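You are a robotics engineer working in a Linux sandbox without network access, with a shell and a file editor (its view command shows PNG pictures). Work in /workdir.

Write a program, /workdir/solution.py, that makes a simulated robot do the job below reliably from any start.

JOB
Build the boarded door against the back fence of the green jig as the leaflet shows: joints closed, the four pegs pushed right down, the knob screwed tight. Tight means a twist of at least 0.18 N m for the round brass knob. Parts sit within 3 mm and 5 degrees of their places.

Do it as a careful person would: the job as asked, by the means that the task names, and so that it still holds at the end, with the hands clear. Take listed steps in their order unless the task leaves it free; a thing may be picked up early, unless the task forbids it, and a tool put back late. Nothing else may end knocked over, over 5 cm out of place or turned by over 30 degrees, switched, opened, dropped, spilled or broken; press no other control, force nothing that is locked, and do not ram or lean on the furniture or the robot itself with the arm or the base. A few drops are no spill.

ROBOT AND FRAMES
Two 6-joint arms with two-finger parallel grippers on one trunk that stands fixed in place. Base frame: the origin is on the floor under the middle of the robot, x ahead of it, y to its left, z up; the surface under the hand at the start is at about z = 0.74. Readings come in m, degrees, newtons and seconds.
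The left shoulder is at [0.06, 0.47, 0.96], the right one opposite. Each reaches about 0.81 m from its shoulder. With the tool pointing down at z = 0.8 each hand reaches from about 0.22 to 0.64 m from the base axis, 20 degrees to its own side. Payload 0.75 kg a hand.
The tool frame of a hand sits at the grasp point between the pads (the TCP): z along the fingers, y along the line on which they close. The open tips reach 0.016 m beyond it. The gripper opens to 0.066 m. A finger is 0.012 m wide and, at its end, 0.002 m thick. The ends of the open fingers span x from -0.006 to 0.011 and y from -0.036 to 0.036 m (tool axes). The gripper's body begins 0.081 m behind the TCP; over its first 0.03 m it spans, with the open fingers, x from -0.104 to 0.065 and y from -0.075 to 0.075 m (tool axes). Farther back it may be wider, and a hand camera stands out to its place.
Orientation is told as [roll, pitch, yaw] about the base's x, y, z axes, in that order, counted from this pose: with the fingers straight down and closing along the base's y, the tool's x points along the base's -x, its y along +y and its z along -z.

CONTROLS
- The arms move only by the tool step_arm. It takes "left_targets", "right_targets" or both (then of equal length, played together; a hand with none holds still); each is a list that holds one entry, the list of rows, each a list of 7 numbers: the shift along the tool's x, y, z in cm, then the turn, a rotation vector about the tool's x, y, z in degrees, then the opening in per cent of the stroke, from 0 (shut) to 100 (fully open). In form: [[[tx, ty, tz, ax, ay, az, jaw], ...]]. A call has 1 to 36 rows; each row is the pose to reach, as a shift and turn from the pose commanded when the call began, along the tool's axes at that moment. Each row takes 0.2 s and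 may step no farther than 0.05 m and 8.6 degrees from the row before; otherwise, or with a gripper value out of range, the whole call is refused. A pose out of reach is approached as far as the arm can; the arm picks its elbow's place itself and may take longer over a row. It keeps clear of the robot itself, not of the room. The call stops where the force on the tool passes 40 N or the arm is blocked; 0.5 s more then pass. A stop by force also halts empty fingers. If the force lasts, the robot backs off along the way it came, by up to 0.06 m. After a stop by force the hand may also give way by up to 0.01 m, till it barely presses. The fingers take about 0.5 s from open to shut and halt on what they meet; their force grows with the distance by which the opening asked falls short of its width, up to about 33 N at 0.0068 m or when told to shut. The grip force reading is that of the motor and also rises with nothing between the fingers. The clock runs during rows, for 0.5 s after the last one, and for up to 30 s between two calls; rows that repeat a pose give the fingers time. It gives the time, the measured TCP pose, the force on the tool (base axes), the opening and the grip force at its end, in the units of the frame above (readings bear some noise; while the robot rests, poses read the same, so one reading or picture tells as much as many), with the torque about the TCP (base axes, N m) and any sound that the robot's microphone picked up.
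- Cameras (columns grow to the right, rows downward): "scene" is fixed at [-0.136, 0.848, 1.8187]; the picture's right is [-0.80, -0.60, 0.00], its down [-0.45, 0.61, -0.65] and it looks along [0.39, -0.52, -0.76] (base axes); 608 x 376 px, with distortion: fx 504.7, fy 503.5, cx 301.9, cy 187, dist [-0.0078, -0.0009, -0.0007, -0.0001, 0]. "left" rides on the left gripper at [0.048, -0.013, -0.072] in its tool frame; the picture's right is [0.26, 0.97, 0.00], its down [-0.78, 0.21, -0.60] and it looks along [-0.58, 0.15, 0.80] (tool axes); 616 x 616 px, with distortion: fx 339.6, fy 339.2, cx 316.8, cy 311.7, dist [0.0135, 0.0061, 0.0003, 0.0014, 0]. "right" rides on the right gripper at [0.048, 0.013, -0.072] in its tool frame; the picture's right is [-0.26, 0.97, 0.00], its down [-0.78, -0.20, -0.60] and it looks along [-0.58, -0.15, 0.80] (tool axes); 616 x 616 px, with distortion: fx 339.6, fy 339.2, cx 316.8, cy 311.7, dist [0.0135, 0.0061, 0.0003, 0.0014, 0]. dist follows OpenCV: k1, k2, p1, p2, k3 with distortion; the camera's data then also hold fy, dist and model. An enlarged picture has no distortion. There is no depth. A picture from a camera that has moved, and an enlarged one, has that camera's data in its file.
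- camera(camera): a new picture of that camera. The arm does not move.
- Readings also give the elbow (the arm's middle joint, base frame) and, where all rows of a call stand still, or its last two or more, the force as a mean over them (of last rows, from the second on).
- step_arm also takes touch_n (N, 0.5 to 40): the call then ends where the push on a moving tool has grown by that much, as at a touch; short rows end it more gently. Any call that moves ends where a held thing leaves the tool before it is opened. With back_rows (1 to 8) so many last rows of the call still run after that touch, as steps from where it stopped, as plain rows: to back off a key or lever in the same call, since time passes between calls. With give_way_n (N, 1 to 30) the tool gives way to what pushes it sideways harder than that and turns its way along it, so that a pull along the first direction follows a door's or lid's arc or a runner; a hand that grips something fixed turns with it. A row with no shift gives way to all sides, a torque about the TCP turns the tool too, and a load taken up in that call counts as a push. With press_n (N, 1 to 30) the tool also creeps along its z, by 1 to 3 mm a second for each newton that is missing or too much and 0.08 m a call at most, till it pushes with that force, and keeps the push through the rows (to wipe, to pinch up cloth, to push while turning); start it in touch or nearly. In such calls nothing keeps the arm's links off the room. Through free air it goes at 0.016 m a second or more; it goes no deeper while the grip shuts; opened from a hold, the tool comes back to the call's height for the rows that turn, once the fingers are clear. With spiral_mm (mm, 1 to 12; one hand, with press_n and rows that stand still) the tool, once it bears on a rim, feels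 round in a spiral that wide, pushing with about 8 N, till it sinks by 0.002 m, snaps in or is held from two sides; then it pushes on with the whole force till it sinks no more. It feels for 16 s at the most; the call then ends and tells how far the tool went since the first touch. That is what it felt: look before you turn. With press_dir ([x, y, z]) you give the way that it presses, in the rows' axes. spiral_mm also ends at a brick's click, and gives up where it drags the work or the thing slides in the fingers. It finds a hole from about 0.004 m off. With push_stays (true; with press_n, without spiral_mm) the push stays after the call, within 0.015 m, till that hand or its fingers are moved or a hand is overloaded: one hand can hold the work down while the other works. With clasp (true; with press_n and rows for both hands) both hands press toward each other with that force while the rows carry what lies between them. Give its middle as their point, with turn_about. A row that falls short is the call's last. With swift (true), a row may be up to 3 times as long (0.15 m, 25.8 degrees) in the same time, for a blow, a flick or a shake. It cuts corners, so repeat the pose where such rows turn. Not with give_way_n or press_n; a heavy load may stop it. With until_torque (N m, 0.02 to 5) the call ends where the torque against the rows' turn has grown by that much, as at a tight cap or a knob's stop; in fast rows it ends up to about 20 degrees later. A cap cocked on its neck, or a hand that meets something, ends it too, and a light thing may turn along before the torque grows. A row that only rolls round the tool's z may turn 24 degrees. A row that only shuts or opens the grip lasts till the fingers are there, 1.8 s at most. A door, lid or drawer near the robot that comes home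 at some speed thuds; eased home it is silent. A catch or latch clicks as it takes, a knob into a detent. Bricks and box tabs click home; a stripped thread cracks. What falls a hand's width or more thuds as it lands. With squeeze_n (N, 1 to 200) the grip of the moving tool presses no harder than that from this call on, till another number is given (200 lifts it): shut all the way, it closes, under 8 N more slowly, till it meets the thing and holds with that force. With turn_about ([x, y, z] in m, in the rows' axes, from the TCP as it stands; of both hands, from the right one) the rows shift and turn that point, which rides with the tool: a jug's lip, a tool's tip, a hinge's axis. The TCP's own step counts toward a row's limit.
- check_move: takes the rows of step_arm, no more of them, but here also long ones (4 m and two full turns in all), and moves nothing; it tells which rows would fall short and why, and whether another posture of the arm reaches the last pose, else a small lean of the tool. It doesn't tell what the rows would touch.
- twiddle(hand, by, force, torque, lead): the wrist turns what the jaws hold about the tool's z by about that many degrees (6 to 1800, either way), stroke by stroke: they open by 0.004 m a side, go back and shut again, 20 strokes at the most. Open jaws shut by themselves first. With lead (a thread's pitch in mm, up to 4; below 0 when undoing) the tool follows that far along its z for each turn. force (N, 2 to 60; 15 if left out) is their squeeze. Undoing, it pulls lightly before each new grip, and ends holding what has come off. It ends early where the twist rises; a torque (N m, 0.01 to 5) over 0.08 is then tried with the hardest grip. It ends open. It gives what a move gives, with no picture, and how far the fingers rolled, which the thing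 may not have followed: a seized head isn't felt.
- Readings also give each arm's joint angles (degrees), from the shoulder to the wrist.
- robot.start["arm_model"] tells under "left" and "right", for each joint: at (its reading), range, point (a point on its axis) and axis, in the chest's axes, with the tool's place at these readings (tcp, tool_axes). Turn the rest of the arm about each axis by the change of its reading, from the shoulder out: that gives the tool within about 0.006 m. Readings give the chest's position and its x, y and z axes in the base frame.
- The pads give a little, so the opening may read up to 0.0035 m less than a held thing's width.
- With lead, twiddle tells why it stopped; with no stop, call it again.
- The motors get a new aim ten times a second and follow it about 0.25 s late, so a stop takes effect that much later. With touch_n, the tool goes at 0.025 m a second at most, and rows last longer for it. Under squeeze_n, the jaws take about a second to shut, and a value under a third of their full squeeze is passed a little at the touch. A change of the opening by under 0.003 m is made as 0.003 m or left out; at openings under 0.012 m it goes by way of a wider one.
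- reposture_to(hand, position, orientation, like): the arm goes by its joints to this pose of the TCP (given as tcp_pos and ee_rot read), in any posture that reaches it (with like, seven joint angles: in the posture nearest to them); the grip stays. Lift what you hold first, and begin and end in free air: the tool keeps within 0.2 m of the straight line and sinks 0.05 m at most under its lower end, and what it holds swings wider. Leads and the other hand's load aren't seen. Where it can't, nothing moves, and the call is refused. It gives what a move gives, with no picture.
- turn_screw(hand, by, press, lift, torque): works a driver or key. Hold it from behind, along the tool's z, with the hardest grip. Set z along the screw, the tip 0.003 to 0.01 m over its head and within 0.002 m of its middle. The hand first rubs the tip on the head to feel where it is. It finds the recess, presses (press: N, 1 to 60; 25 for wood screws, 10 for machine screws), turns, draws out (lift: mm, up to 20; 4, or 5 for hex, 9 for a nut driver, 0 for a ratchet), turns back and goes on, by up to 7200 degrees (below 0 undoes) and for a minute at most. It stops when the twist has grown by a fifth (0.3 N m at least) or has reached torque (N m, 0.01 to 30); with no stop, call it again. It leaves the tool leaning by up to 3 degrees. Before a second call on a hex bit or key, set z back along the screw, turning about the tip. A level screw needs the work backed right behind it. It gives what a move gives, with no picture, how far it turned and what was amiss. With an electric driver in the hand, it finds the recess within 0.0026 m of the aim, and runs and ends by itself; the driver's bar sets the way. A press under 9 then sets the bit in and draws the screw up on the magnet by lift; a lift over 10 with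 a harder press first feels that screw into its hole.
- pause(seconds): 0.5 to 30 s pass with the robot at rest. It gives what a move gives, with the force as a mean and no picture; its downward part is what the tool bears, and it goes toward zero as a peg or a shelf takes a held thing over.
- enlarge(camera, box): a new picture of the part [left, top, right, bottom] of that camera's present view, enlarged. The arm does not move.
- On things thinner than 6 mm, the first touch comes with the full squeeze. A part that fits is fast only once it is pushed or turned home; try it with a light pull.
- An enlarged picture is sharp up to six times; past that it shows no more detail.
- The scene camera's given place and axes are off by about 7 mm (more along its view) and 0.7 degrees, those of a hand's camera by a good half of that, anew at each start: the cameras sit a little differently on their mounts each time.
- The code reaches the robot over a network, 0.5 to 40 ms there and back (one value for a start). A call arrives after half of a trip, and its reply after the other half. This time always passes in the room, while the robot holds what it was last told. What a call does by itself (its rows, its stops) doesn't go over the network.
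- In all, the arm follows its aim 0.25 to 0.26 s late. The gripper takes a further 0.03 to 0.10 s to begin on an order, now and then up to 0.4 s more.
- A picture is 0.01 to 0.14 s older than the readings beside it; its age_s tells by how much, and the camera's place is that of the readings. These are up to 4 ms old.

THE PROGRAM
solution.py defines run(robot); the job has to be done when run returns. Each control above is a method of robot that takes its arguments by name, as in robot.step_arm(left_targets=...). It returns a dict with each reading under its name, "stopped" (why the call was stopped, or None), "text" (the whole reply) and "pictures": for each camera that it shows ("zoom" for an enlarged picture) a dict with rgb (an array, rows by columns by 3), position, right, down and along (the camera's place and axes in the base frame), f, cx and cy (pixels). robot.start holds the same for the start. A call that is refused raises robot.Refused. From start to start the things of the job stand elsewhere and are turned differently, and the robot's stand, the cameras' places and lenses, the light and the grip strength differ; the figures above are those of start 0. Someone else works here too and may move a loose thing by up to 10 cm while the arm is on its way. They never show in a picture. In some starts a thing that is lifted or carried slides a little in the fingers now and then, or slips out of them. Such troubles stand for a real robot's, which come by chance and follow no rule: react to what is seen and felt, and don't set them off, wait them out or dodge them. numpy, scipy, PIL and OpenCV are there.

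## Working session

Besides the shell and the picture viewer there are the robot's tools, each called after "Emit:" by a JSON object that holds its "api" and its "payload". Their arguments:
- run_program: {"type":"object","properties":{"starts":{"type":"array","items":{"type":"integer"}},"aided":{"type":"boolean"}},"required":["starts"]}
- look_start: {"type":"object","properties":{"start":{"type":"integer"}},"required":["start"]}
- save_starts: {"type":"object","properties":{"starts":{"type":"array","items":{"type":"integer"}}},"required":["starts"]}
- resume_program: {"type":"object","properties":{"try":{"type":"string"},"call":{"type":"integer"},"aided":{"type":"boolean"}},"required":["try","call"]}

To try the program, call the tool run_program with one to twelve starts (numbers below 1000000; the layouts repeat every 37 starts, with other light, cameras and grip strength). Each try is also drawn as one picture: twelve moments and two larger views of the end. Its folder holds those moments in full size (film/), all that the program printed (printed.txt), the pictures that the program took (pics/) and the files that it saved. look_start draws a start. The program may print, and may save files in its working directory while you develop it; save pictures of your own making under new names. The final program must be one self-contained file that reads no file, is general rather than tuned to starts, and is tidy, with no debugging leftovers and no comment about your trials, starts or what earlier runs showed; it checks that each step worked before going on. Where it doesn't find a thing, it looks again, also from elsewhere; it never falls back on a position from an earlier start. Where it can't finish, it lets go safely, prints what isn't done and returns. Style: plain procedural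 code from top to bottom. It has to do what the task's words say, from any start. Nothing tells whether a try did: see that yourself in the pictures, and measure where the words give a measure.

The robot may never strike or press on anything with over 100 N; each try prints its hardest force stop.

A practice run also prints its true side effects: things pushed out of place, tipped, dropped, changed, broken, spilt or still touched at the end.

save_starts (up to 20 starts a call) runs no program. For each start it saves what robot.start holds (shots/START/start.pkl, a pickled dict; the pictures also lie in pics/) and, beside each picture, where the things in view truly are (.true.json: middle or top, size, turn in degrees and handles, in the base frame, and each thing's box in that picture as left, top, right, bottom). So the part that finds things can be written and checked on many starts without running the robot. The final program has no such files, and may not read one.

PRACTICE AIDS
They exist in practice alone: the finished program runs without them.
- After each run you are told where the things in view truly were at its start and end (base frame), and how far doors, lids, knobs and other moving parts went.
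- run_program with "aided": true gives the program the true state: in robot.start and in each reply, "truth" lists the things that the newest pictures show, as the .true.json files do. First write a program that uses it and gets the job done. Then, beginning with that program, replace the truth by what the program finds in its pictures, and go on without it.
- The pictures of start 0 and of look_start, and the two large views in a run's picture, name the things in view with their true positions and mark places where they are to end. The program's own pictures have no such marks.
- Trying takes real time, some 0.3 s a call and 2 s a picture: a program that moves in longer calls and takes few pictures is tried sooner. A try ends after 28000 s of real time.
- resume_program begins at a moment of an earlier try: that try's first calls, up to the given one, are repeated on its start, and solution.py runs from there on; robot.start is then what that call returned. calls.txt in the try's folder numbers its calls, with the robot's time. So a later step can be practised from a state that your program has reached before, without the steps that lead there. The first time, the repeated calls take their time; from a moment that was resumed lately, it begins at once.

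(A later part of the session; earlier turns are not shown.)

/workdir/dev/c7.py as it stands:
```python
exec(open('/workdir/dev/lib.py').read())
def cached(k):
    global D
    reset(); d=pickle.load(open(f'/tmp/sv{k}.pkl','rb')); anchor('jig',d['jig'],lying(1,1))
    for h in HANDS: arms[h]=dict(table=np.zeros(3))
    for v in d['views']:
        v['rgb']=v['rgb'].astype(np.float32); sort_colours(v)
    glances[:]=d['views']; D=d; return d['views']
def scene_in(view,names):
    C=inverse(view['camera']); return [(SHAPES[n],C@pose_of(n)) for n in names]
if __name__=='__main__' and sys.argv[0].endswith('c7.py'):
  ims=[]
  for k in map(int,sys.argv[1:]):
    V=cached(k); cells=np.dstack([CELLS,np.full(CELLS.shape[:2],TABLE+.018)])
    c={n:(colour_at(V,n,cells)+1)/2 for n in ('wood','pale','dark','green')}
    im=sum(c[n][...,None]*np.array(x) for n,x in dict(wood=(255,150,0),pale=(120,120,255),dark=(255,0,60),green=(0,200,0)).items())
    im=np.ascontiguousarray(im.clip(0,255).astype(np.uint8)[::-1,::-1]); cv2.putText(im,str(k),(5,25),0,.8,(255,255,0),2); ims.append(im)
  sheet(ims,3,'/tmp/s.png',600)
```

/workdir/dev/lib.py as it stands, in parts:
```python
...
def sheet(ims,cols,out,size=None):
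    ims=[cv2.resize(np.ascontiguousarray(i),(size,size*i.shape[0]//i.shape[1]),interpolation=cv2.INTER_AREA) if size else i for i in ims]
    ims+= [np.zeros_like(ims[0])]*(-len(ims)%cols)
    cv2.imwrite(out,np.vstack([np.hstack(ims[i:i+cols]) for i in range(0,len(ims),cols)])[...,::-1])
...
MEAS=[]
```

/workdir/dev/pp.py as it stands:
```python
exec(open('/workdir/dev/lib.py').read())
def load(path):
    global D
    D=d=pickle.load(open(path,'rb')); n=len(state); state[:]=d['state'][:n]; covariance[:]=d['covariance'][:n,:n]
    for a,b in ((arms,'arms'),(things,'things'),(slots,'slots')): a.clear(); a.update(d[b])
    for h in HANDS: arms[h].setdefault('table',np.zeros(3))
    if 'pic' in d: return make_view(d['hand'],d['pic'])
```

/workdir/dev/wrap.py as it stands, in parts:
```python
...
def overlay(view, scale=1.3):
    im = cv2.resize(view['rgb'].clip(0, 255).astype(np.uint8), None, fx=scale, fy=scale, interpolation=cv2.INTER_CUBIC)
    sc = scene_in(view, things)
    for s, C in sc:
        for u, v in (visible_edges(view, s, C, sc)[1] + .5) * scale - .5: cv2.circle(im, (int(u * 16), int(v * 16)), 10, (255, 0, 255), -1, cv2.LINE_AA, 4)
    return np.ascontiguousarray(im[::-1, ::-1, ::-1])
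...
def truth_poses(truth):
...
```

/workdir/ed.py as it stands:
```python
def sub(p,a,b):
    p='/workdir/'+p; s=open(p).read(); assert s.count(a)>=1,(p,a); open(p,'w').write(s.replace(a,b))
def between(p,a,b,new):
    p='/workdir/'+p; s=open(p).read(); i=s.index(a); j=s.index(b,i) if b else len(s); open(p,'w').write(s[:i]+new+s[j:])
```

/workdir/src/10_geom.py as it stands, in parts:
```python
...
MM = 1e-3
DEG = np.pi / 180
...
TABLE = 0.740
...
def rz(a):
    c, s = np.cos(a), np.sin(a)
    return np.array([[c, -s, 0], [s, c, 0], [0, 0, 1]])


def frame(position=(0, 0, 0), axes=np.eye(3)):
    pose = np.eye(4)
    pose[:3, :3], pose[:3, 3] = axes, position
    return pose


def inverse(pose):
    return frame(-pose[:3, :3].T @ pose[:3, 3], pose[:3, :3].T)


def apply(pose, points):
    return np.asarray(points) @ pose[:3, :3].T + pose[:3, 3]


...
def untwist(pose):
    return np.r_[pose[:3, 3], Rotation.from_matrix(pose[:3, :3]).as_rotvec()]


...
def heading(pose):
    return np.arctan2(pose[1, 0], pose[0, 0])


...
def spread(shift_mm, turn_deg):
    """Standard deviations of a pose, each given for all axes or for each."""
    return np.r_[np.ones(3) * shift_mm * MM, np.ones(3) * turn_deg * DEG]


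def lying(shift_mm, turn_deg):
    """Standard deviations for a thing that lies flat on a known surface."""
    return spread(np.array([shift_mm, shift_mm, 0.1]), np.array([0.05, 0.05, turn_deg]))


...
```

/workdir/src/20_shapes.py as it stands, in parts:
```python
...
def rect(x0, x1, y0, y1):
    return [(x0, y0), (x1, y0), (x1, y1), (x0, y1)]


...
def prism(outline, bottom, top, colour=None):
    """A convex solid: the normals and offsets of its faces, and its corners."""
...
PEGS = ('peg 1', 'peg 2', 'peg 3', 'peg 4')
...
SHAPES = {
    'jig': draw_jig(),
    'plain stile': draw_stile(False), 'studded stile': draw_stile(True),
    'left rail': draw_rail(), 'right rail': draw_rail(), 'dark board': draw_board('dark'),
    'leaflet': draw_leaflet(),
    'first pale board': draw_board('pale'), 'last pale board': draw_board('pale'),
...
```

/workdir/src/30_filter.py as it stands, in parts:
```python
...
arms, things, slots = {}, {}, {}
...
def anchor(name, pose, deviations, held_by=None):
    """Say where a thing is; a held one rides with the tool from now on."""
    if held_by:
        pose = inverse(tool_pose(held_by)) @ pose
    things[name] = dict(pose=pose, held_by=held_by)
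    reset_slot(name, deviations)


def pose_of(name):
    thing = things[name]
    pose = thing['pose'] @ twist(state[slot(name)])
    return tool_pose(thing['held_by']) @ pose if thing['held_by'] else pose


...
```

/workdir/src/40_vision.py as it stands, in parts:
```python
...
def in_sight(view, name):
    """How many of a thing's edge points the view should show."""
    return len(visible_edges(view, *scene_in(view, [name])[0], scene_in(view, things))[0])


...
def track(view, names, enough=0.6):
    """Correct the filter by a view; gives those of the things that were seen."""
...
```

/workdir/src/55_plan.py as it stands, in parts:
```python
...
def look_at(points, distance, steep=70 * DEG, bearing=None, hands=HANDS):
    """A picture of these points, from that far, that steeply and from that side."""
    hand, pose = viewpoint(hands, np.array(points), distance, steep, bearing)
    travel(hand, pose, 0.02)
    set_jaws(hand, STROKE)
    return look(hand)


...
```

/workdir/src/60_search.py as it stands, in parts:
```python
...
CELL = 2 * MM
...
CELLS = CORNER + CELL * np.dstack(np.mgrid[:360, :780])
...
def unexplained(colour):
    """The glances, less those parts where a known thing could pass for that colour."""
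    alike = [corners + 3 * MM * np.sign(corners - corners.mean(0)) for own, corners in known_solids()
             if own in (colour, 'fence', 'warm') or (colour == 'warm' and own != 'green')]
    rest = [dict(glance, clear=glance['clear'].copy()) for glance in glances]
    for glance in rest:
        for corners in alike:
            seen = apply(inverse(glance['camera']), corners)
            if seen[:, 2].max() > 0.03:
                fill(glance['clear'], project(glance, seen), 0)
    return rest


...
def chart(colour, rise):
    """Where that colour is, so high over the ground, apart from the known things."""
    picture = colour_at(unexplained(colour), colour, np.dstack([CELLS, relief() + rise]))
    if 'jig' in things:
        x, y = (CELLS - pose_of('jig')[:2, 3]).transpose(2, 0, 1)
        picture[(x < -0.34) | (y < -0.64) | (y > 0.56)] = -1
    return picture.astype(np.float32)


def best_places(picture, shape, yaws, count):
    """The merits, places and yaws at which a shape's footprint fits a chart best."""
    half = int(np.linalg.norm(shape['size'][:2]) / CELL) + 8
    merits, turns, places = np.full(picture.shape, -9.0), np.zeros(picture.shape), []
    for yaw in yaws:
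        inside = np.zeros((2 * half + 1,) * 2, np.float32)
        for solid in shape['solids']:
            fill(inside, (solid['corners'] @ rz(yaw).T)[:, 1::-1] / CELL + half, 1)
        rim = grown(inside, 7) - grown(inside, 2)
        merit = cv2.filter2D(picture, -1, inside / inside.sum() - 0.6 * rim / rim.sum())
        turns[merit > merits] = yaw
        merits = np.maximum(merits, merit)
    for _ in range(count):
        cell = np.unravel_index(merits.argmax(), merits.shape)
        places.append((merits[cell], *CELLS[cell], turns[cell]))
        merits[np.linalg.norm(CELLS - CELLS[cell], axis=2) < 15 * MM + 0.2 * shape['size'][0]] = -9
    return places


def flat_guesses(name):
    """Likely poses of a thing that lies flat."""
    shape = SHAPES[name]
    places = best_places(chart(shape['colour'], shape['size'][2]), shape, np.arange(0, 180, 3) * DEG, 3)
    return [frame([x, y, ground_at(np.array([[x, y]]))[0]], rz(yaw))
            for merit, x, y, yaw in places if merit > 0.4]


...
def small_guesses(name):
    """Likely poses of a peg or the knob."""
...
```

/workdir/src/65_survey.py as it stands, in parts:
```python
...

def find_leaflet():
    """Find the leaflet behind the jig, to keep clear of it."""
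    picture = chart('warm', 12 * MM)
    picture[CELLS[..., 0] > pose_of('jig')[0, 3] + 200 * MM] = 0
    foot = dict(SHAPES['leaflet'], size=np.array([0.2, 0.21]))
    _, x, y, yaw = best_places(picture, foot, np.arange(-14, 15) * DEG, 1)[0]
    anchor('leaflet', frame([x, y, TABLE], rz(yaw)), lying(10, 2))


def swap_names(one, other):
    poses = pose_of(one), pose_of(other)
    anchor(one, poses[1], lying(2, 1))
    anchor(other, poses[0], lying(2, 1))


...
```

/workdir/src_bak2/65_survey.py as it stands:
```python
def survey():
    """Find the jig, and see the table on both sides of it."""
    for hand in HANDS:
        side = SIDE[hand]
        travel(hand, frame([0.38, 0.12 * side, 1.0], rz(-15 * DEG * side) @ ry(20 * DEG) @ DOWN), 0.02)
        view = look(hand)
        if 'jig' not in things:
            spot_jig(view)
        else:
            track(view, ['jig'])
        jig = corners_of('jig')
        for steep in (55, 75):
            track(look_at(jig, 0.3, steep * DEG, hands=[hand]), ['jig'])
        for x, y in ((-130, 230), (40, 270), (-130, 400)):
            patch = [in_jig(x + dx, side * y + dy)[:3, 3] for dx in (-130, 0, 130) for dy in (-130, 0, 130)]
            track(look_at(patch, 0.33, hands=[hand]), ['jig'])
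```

View /tmp/s.png

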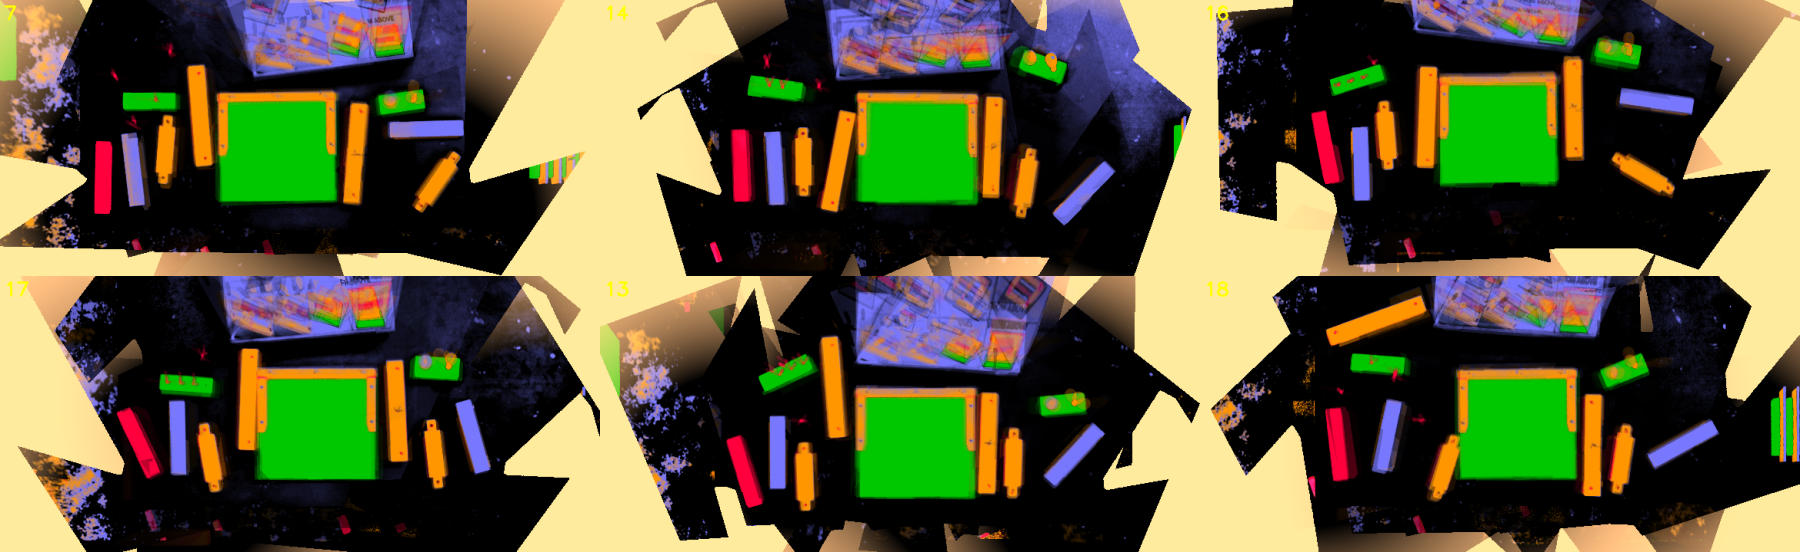

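```bash
cd /workdir && export OMP_NUM_THREADS=1 && cp -r src src_bak3 && python3 - <<'E'
from ed import *
between('src/65_survey.py','def find_leaflet','def swap_names','''def find_leaflet():
    """Find the leaflet behind the jig, to keep clear of it."""
    picture, behind = chart('warm', 12 * MM), CELLS[..., 0] - pose_of('jig')[0, 3]
    picture[behind > 190 * MM], picture[behind < 20 * MM] = 0, -1
    foot = dict(size=np.array([0.1, 0.42]), solids=[prism(rect(0, 60, -210, 210), 0, 1)])
    _, x, y, yaw = best_places(picture, foot, np.arange(-14, 15) * DEG, 1, 0.5)[0]
    anchor('leaflet', frame([x, y, TABLE], rz(yaw)), lying(10, 2))


''')
sub('src/60_search.py','def best_places(picture, shape, yaws, count):','def best_places(picture, shape, yaws, count, rim_share=0.6):')
sub('src/60_search.py','- 0.6 * rim / rim.sum()','- rim_share * rim / rim.sum()')
sub('src/60_search.py',"half = int(np.linalg.norm(shape['size'][:2]) / CELL) + 8","half = int(max(np.linalg.norm(solid['corners'], axis=1).max() for solid in shape['solids']) / CELL) + 9")
sub('src/65_survey.py',", 1, 0.5)[0]",", 1, 1.5)[0]")
sub('src/65_survey.py',"dict(size=np.array([0.1, 0.42]), solids","dict(SHAPES['leaflet'], solids")
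E
cat > dev/c9.py <<'E'
exec(open('/workdir/dev/c7.py').read())
for k in map(int,sys.argv[1:]):
    cached(k); TR=D['truth']; TP=truth_poses(TR); t=time.time(); out=[]
    for n in list(SHAPES)[1:6]:
        G=flat_guesses(n); anchor(n,G[0],lying(1,1))
    find_leaflet(); L=[x for x in TR if x['name']=='leaflet'][0]; T=frame(L['centre'],rz((L['yaw']+90)*DEG))@frame([-.0965,0,0]); P=pose_of('leaflet')
    print(k,'L(%.0f,%.0f,%.0f)'%(*(P-T)[:2,3]/MM,(heading(P)-heading(T))/DEG),'%.0fs'%(time.time()-t),end=' | ',flush=True)
E
python3 dev/c9.py 0 1 2 3 4 5 6 7 8 9 > /tmp/a.txt & python3 dev/c9.py 10 11 12 13 14 15 16 17 18 19 > /tmp/b.txt; wait; cat /tmp/a.txt /tmp/b.txt
```

```text
0 L(-8,-1,0) 6s | 1 L(95,733,9) 6s | 2 L(2,2,0) 6s | 3 L(-0,1,0) 6s | 4 L(24,-188,-10) 6s | 5 L(3,-1,1) 6s | 6 L(-2,3,0) 6s | 7 L(2,8,1) 6s | 8 L(-2,-1,1) 6s | 9 L(-10,-0,0) 6s | 10 L(98,-818,5) 6s | 11 L(4,-1,-1) 6s | 12 L(89,734,0) 6s | 13 L(4,96,0) 6s | 14 L(-56,-583,-4) 6s | 15 L(-4,-2,-1) 6s | 16 L(66,726,6) 6s | 17 L(-3,1,1) 6s | 18 L(-3,-4,2) 6s | 19 L(-47,-486,-6) 6s | 
```

```bash
cd /workdir && export OMP_NUM_THREADS=1 && python3 - <<'E'
from ed import *
between('src/65_survey.py','def find_leaflet','def swap_names','''def find_leaflet():
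    """Find the leaflet behind the jig, to keep clear of it."""
    picture = np.minimum(1, 2.5 * chart('warm', 12 * MM) + 1.5)
    x, y = (CELLS - pose_of('jig')[:2, 3]).transpose(2, 0, 1)
    picture[(x < 0.02) | (x > 0.18) | (np.abs(y) > 0.4)] = 0
    _, x, y, yaw = best_places(picture, SHAPES['leaflet'], np.arange(-14, 15) * DEG, 1)[0]
    anchor('leaflet', frame([x, y, TABLE], rz(yaw)), lying(10, 2))


''')
sub('src/60_search.py','def best_places(picture, shape, yaws, count, rim_share=0.6):','def best_places(picture, shape, yaws, count):')
sub('src/60_search.py','- rim_share * rim / rim.sum()','- 0.6 * rim / rim.sum()')
sub('src/60_search.py','rim / rim.sum())','rim / rim.sum(),\n                             borderType=cv2.BORDER_CONSTANT)')
E
python3 dev/c9.py 0 1 2 3 4 5 6 7 8 9 > /tmp/a.txt & python3 dev/c9.py 10 11 12 13 14 15 16 17 18 19 > /tmp/b.txt; wait; cat /tmp/a.txt /tmp/b.txt
```

```text
0 L(-12,25,0) 6s | 1 L(-17,-45,0) 6s | 2 L(-2,4,0) 6s | 3 L(-4,3,1) 6s | 4 L(-6,16,1) 6s | 5 L(-1,-1,1) 6s | 6 L(-4,1,1) 6s | 7 L(-6,44,1) 6s | 8 L(-6,3,0) 6s | 9 L(-12,2,0) 6s | 10 L(-12,-0,0) 6s | 11 L(-2,19,0) 6s | 12 L(3,6,-1) 6s | 13 L(-8,-32,0) 6s | 14 L(-6,7,-1) 6s | 15 L(-6,-0,-1) 6s | 16 L(-16,-40,0) 6s | 17 L(-5,3,1) 6s | 18 L(-7,-4,0) 6s | 19 L(-3,6,0) 6s | 
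```

```bash
cd /workdir && export OMP_NUM_THREADS=1 && cat > dev/c10.py <<'E'
exec(open('/workdir/dev/pp.py').read())
ims=[]
for k in map(int,sys.argv[1:]):
    d=glob.glob(f'runs/02[45]_start{k}')[0]; TR=pickle.load(open(f'/tmp/sv{k}.pkl','rb'))['truth']
    L=[x for x in TR if x['name']=='leaflet'][0]; T=frame([*L['centre'][:2],TABLE],rz((L['yaw']+90)*DEG))@frame([-.0965,0,0])
    out=[]; best=None
    for f in sorted(glob.glob(d+'/look*.pkl'))[1:8]:
        v=load(f)
        if 'jig' not in things: continue
        track(v,['jig']); anchor('leaflet',T@frame([-.01,.035,0]),spread(np.array([10,30,.1]),np.array([.05,.05,1.5])))
        n=in_sight(v,'leaflet')
        if n<100: continue
        ok=track(v,['leaflet'],.4); e=untwist(inverse(T)@pose_of('leaflet'))
        out.append('%d %s(%.0f,%.0f)'%(n,MEAS[-1][2:6],*e[:2]/MM))
        if best is None or n>best[0]: best=(n,np.ascontiguousarray(overlay(v,['leaflet'],1)))
    print(k,out); ims.append(best[1])
sheet(ims,3,'/tmp/s.png',530)
E
python3 dev/c10.py 0 1 7 13 16 11
```

```text
0 ['182 0.71(-3,-1)', '130 0.98(4,1)']
1 ['103 0.95(-0,5)']
7 ['100 0.95(-1,1)']
13 ['142 0.83(-3,-0)', '166 0.78(-2,-3)']
16 ['111 0.91(-4,-2)', '113 0.97(-6,-4)']
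11 ['178 0.76(7,-1)']
```

View /tmp/s.png

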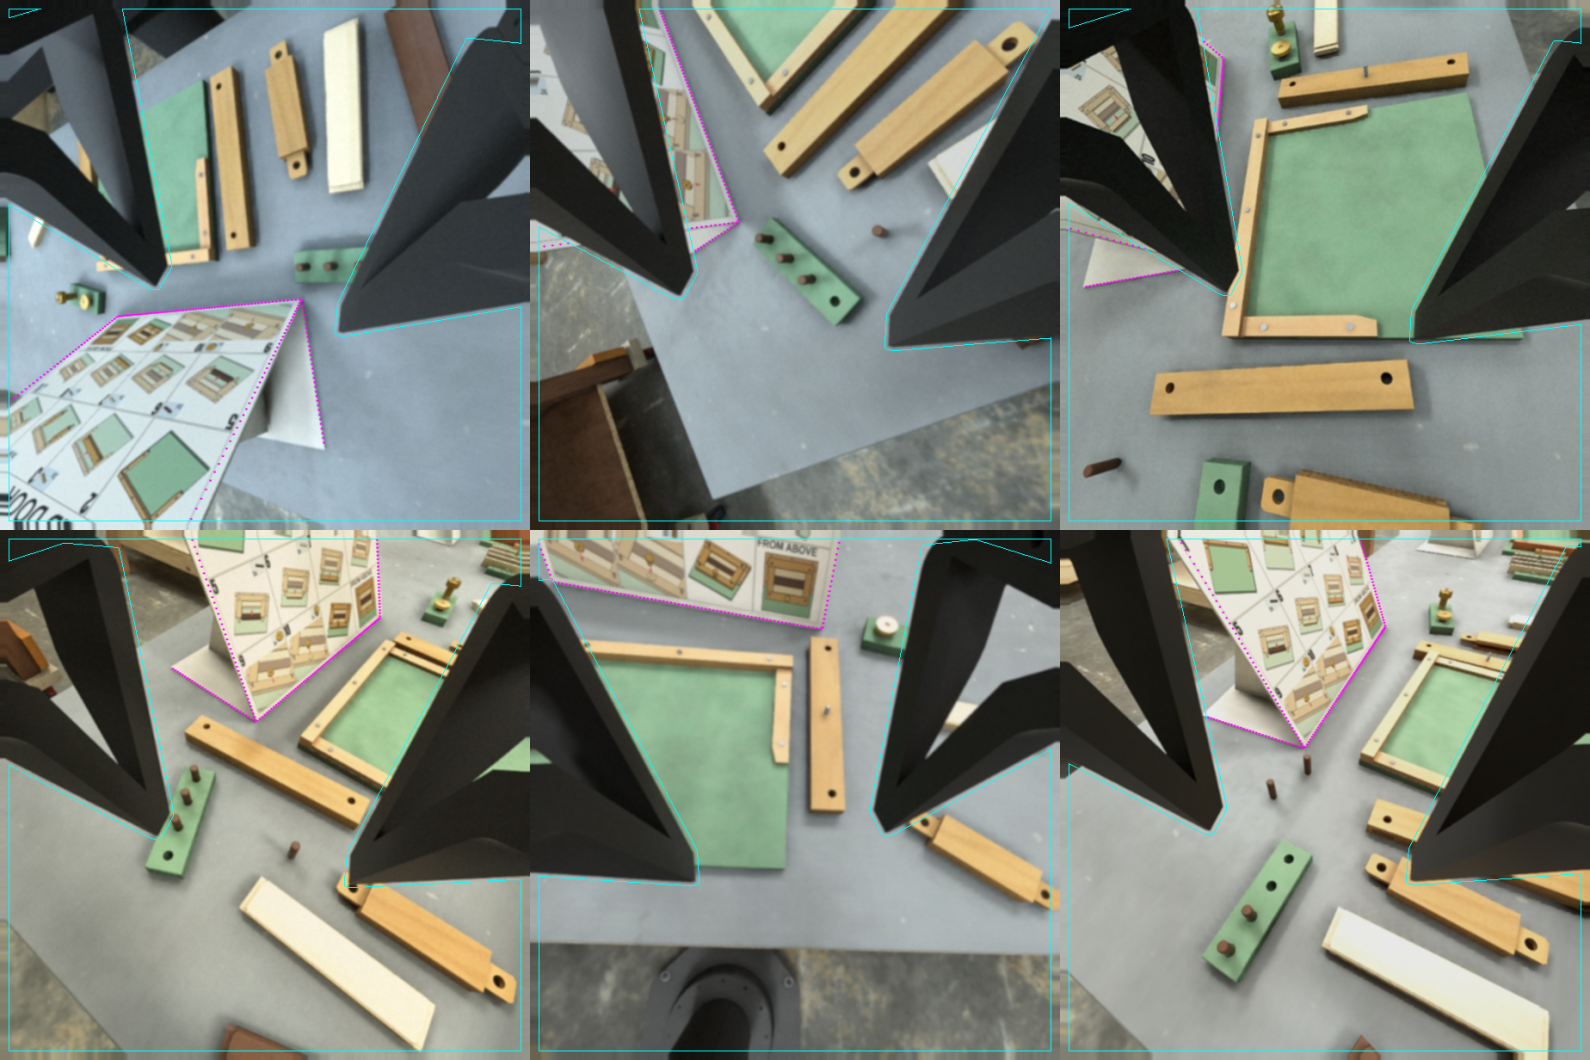

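```bash
cd /workdir && export OMP_NUM_THREADS=1 && python3 - <<'E'
from ed import *
sub('src/65_survey.py',"""    anchor('leaflet', frame([x, y, TABLE], rz(yaw)), lying(10, 2))
""","""    guess = frame([x, y, TABLE], rz(yaw))
    for _ in range(3):
        things.pop('leaflet', None)
        view = look_at(apply(guess, [(0, y, 0) for y in (-0.24, -0.18, 0, 0.18, 0.24)]), 0.36, 50 * DEG)
        track(view, list(things))
        anchor('leaflet', guess, spread(np.array([10, 30, 0.1]), np.array([0.05, 0.05, 1.5])))
        if track(view, ['leaflet'], 0.55):
            break
""")
sub('src/60_search.py',"corners + 3 * MM * np.sign(corners - corners.mean(0))","corners + 5 * MM * np.sign(corners - corners.mean(0))")
sub('src/60_search.py',"(x < -0.34) | (y < -0.64) | (y > 0.56)","(x < -0.33) | (y < -0.64) | (y > 0.55)")
E
cat > dev/c11.py <<'E'
exec(open('/workdir/dev/c7.py').read())
_u=upright_or_fallen
def upright_or_fallen(*a):
    r=_u(*a); UU.append(r); return r
UU=[]
for k in map(int,sys.argv[1:]):
    V=cached(k); TR=D['truth']; TP=truth_poses(TR); t=time.time(); out=[]
    L=[x for x in TR if x['name']=='leaflet'][0]; anchor('leaflet',frame([*L['centre'][:2],TABLE],rz((L['yaw']+90)*DEG))@frame([-.0965,0,0]),lying(1,1))
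    for n in list(SHAPES)[1:11]:
        if n!='leaflet': anchor(n,flat_guesses(n)[0],lying(1,1))
    for n in ('rose','knob'): anchor(n,TP[n],lying(1,1)) if n in TP else None
    for n in PEGS:
        UU.clear(); G=small_guesses(n); o=[]
        for T in G:
            c=apply(T,[0,0,.018]); m=min((x for x in TR if x['name']=='walnut peg'),key=lambda x:np.linalg.norm(c-x['centre'])); e=np.linalg.norm(c-m['centre'])/MM
            mer=[u[0] for u in UU if u[1] is T][0]
            if e<14: anchor(n,T,lying(1,1)); o.append('%.1f e%.0f t%.0f/%d'%(mer,e,np.arccos(min(1,T[2,2]))/DEG,m['tilt'])); break
            o.append('X%.1f(%.0f,%.0f)t%.0f'%(mer,*((c-pose_of('jig')[:3,3])[:2]*1e3),np.arccos(min(1,T[2,2]))/DEG))
        out.append(' '.join(o) or 'none')
    print(k,' | '.join(out),'%.0fs'%(time.time()-t),flush=True)
E
python3 dev/c11.py 0 1 2 3 4 5 6 7 8 9 > /tmp/a.txt & python3 dev/c11.py 10 11 12 13 14 15 16 17 18 19 > /tmp/b.txt; wait; cat /tmp/a.txt /tmp/b.txt
```

```text
0 1.0 e3 t0/0 | 1.0 e3 t0/0 | 0.8 e2 t0/0 | 0.8 e2 t0/0 14s
1 1.1 e9 t0/0 | X0.9(-249,458)t42 X0.9(75,356)t33 X0.9(-250,462)t53 | X1.0(74,356)t28 X0.9(74,358)t33 X0.9(-250,458)t42 | X0.9(-251,458)t40 X0.9(-251,457)t35 X0.9(73,357)t31 13s
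2 1.2 e4 t0/0 | 1.2 e4 t0/0 | X1.2(-261,425)t86 1.1 e5 t0/0 | X1.2(-260,427)t90 X1.2(-250,421)t75 X1.2(-262,425)t90 13s
3 1.3 e4 t0/0 | 1.3 e4 t0/0 | 0.9 e4 t0/0 | 0.8 e4 t0/0 13s
4 1.3 e4 t0/0 | 1.2 e3 t0/0 | 1.2 e4 t0/0 | 1.1 e1 t0/0 13s
5 1.3 e6 t0/0 | 1.3 e4 t0/0 | X1.1(83,545)t90 X1.1(68,553)t48 X1.1(66,546)t0 | X1.1(73,549)t28 X1.1(78,546)t75 X1.1(78,544)t69 13s
6 1.2 e8 t0/0 | 1.2 e9 t0/0 | 1.2 e10 t0/0 | X1.2(-57,469)t70 X1.1(-54,468)t87 X1.1(-83,478)t79 13s
7 1.3 e3 t0/0 | 1.2 e4 t0/0 | 1.1 e1 t0/0 | 0.9 e5 t0/0 13s
8 1.3 e3 t0/0 | 1.3 e3 t0/0 | X1.2(-46,532)t34 X1.2(-46,532)t36 X1.1(-226,529)t86 | X1.1(-45,533)t0 X1.1(-42,533)t0 1.1 e2 t0/0 13s
9 1.2 e5 t0/0 | 1.1 e8 t0/0 | 1.1 e5 t0/0 | 1.0 e6 t0/0 13s
10 1.3 e2 t0/0 | 1.2 e3 t0/0 | 1.2 e3 t0/0 | 1.2 e2 t0/0 14s
11 X1.3(26,443)t0 X1.3(28,408)t0 X1.3(26,443)t0 | X1.3(26,443)t0 X1.3(28,408)t0 X1.3(26,444)t0 | X1.3(26,443)t0 X1.3(28,408)t0 X1.3(28,408)t0 | X1.3(26,443)t0 X1.3(28,408)t0 X1.3(26,443)t0 13s
12 1.3 e9 t0/0 | 1.2 e8 t0/0 | 1.1 e9 t0/0 | 0.9 e7 t0/0 13s
13 1.2 e4 t0/0 | 1.2 e6 t0/0 | 1.1 e5 t0/0 | X1.1(-263,446)t90 X1.1(-271,442)t90 0.9 e5 t0/0 13s
14 1.3 e2 t0/0 | 1.2 e1 t0/0 | 1.2 e3 t0/0 | 1.2 e3 t0/0 13s
15 1.3 e4 t0/0 | 1.2 e3 t31/42 | 1.1 e4 t0/0 | 1.0 e4 t0/0 13s
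16 1.3 e5 t0/0 | 1.2 e5 t0/0 | 1.2 e7 t0/0 | 1.0 e7 t0/0 13s
17 1.2 e1 t0/0 | 1.1 e4 t0/0 | 1.1 e1 t0/0 | 0.9 e2 t0/0 13s
18 1.2 e6 t39/37 | 1.1 e5 t0/0 | X1.1(-268,536)t0 X1.1(-270,533)t28 X1.1(-281,529)t56 | X1.1(-260,534)t27 X1.1(-286,529)t39 X1.1(-279,529)t32 13s
19 1.2 e5 t0/0 | 1.2 e1 t0/0 | 1.1 e3 t0/0 | 1.1 e1 t0/0 13s
```

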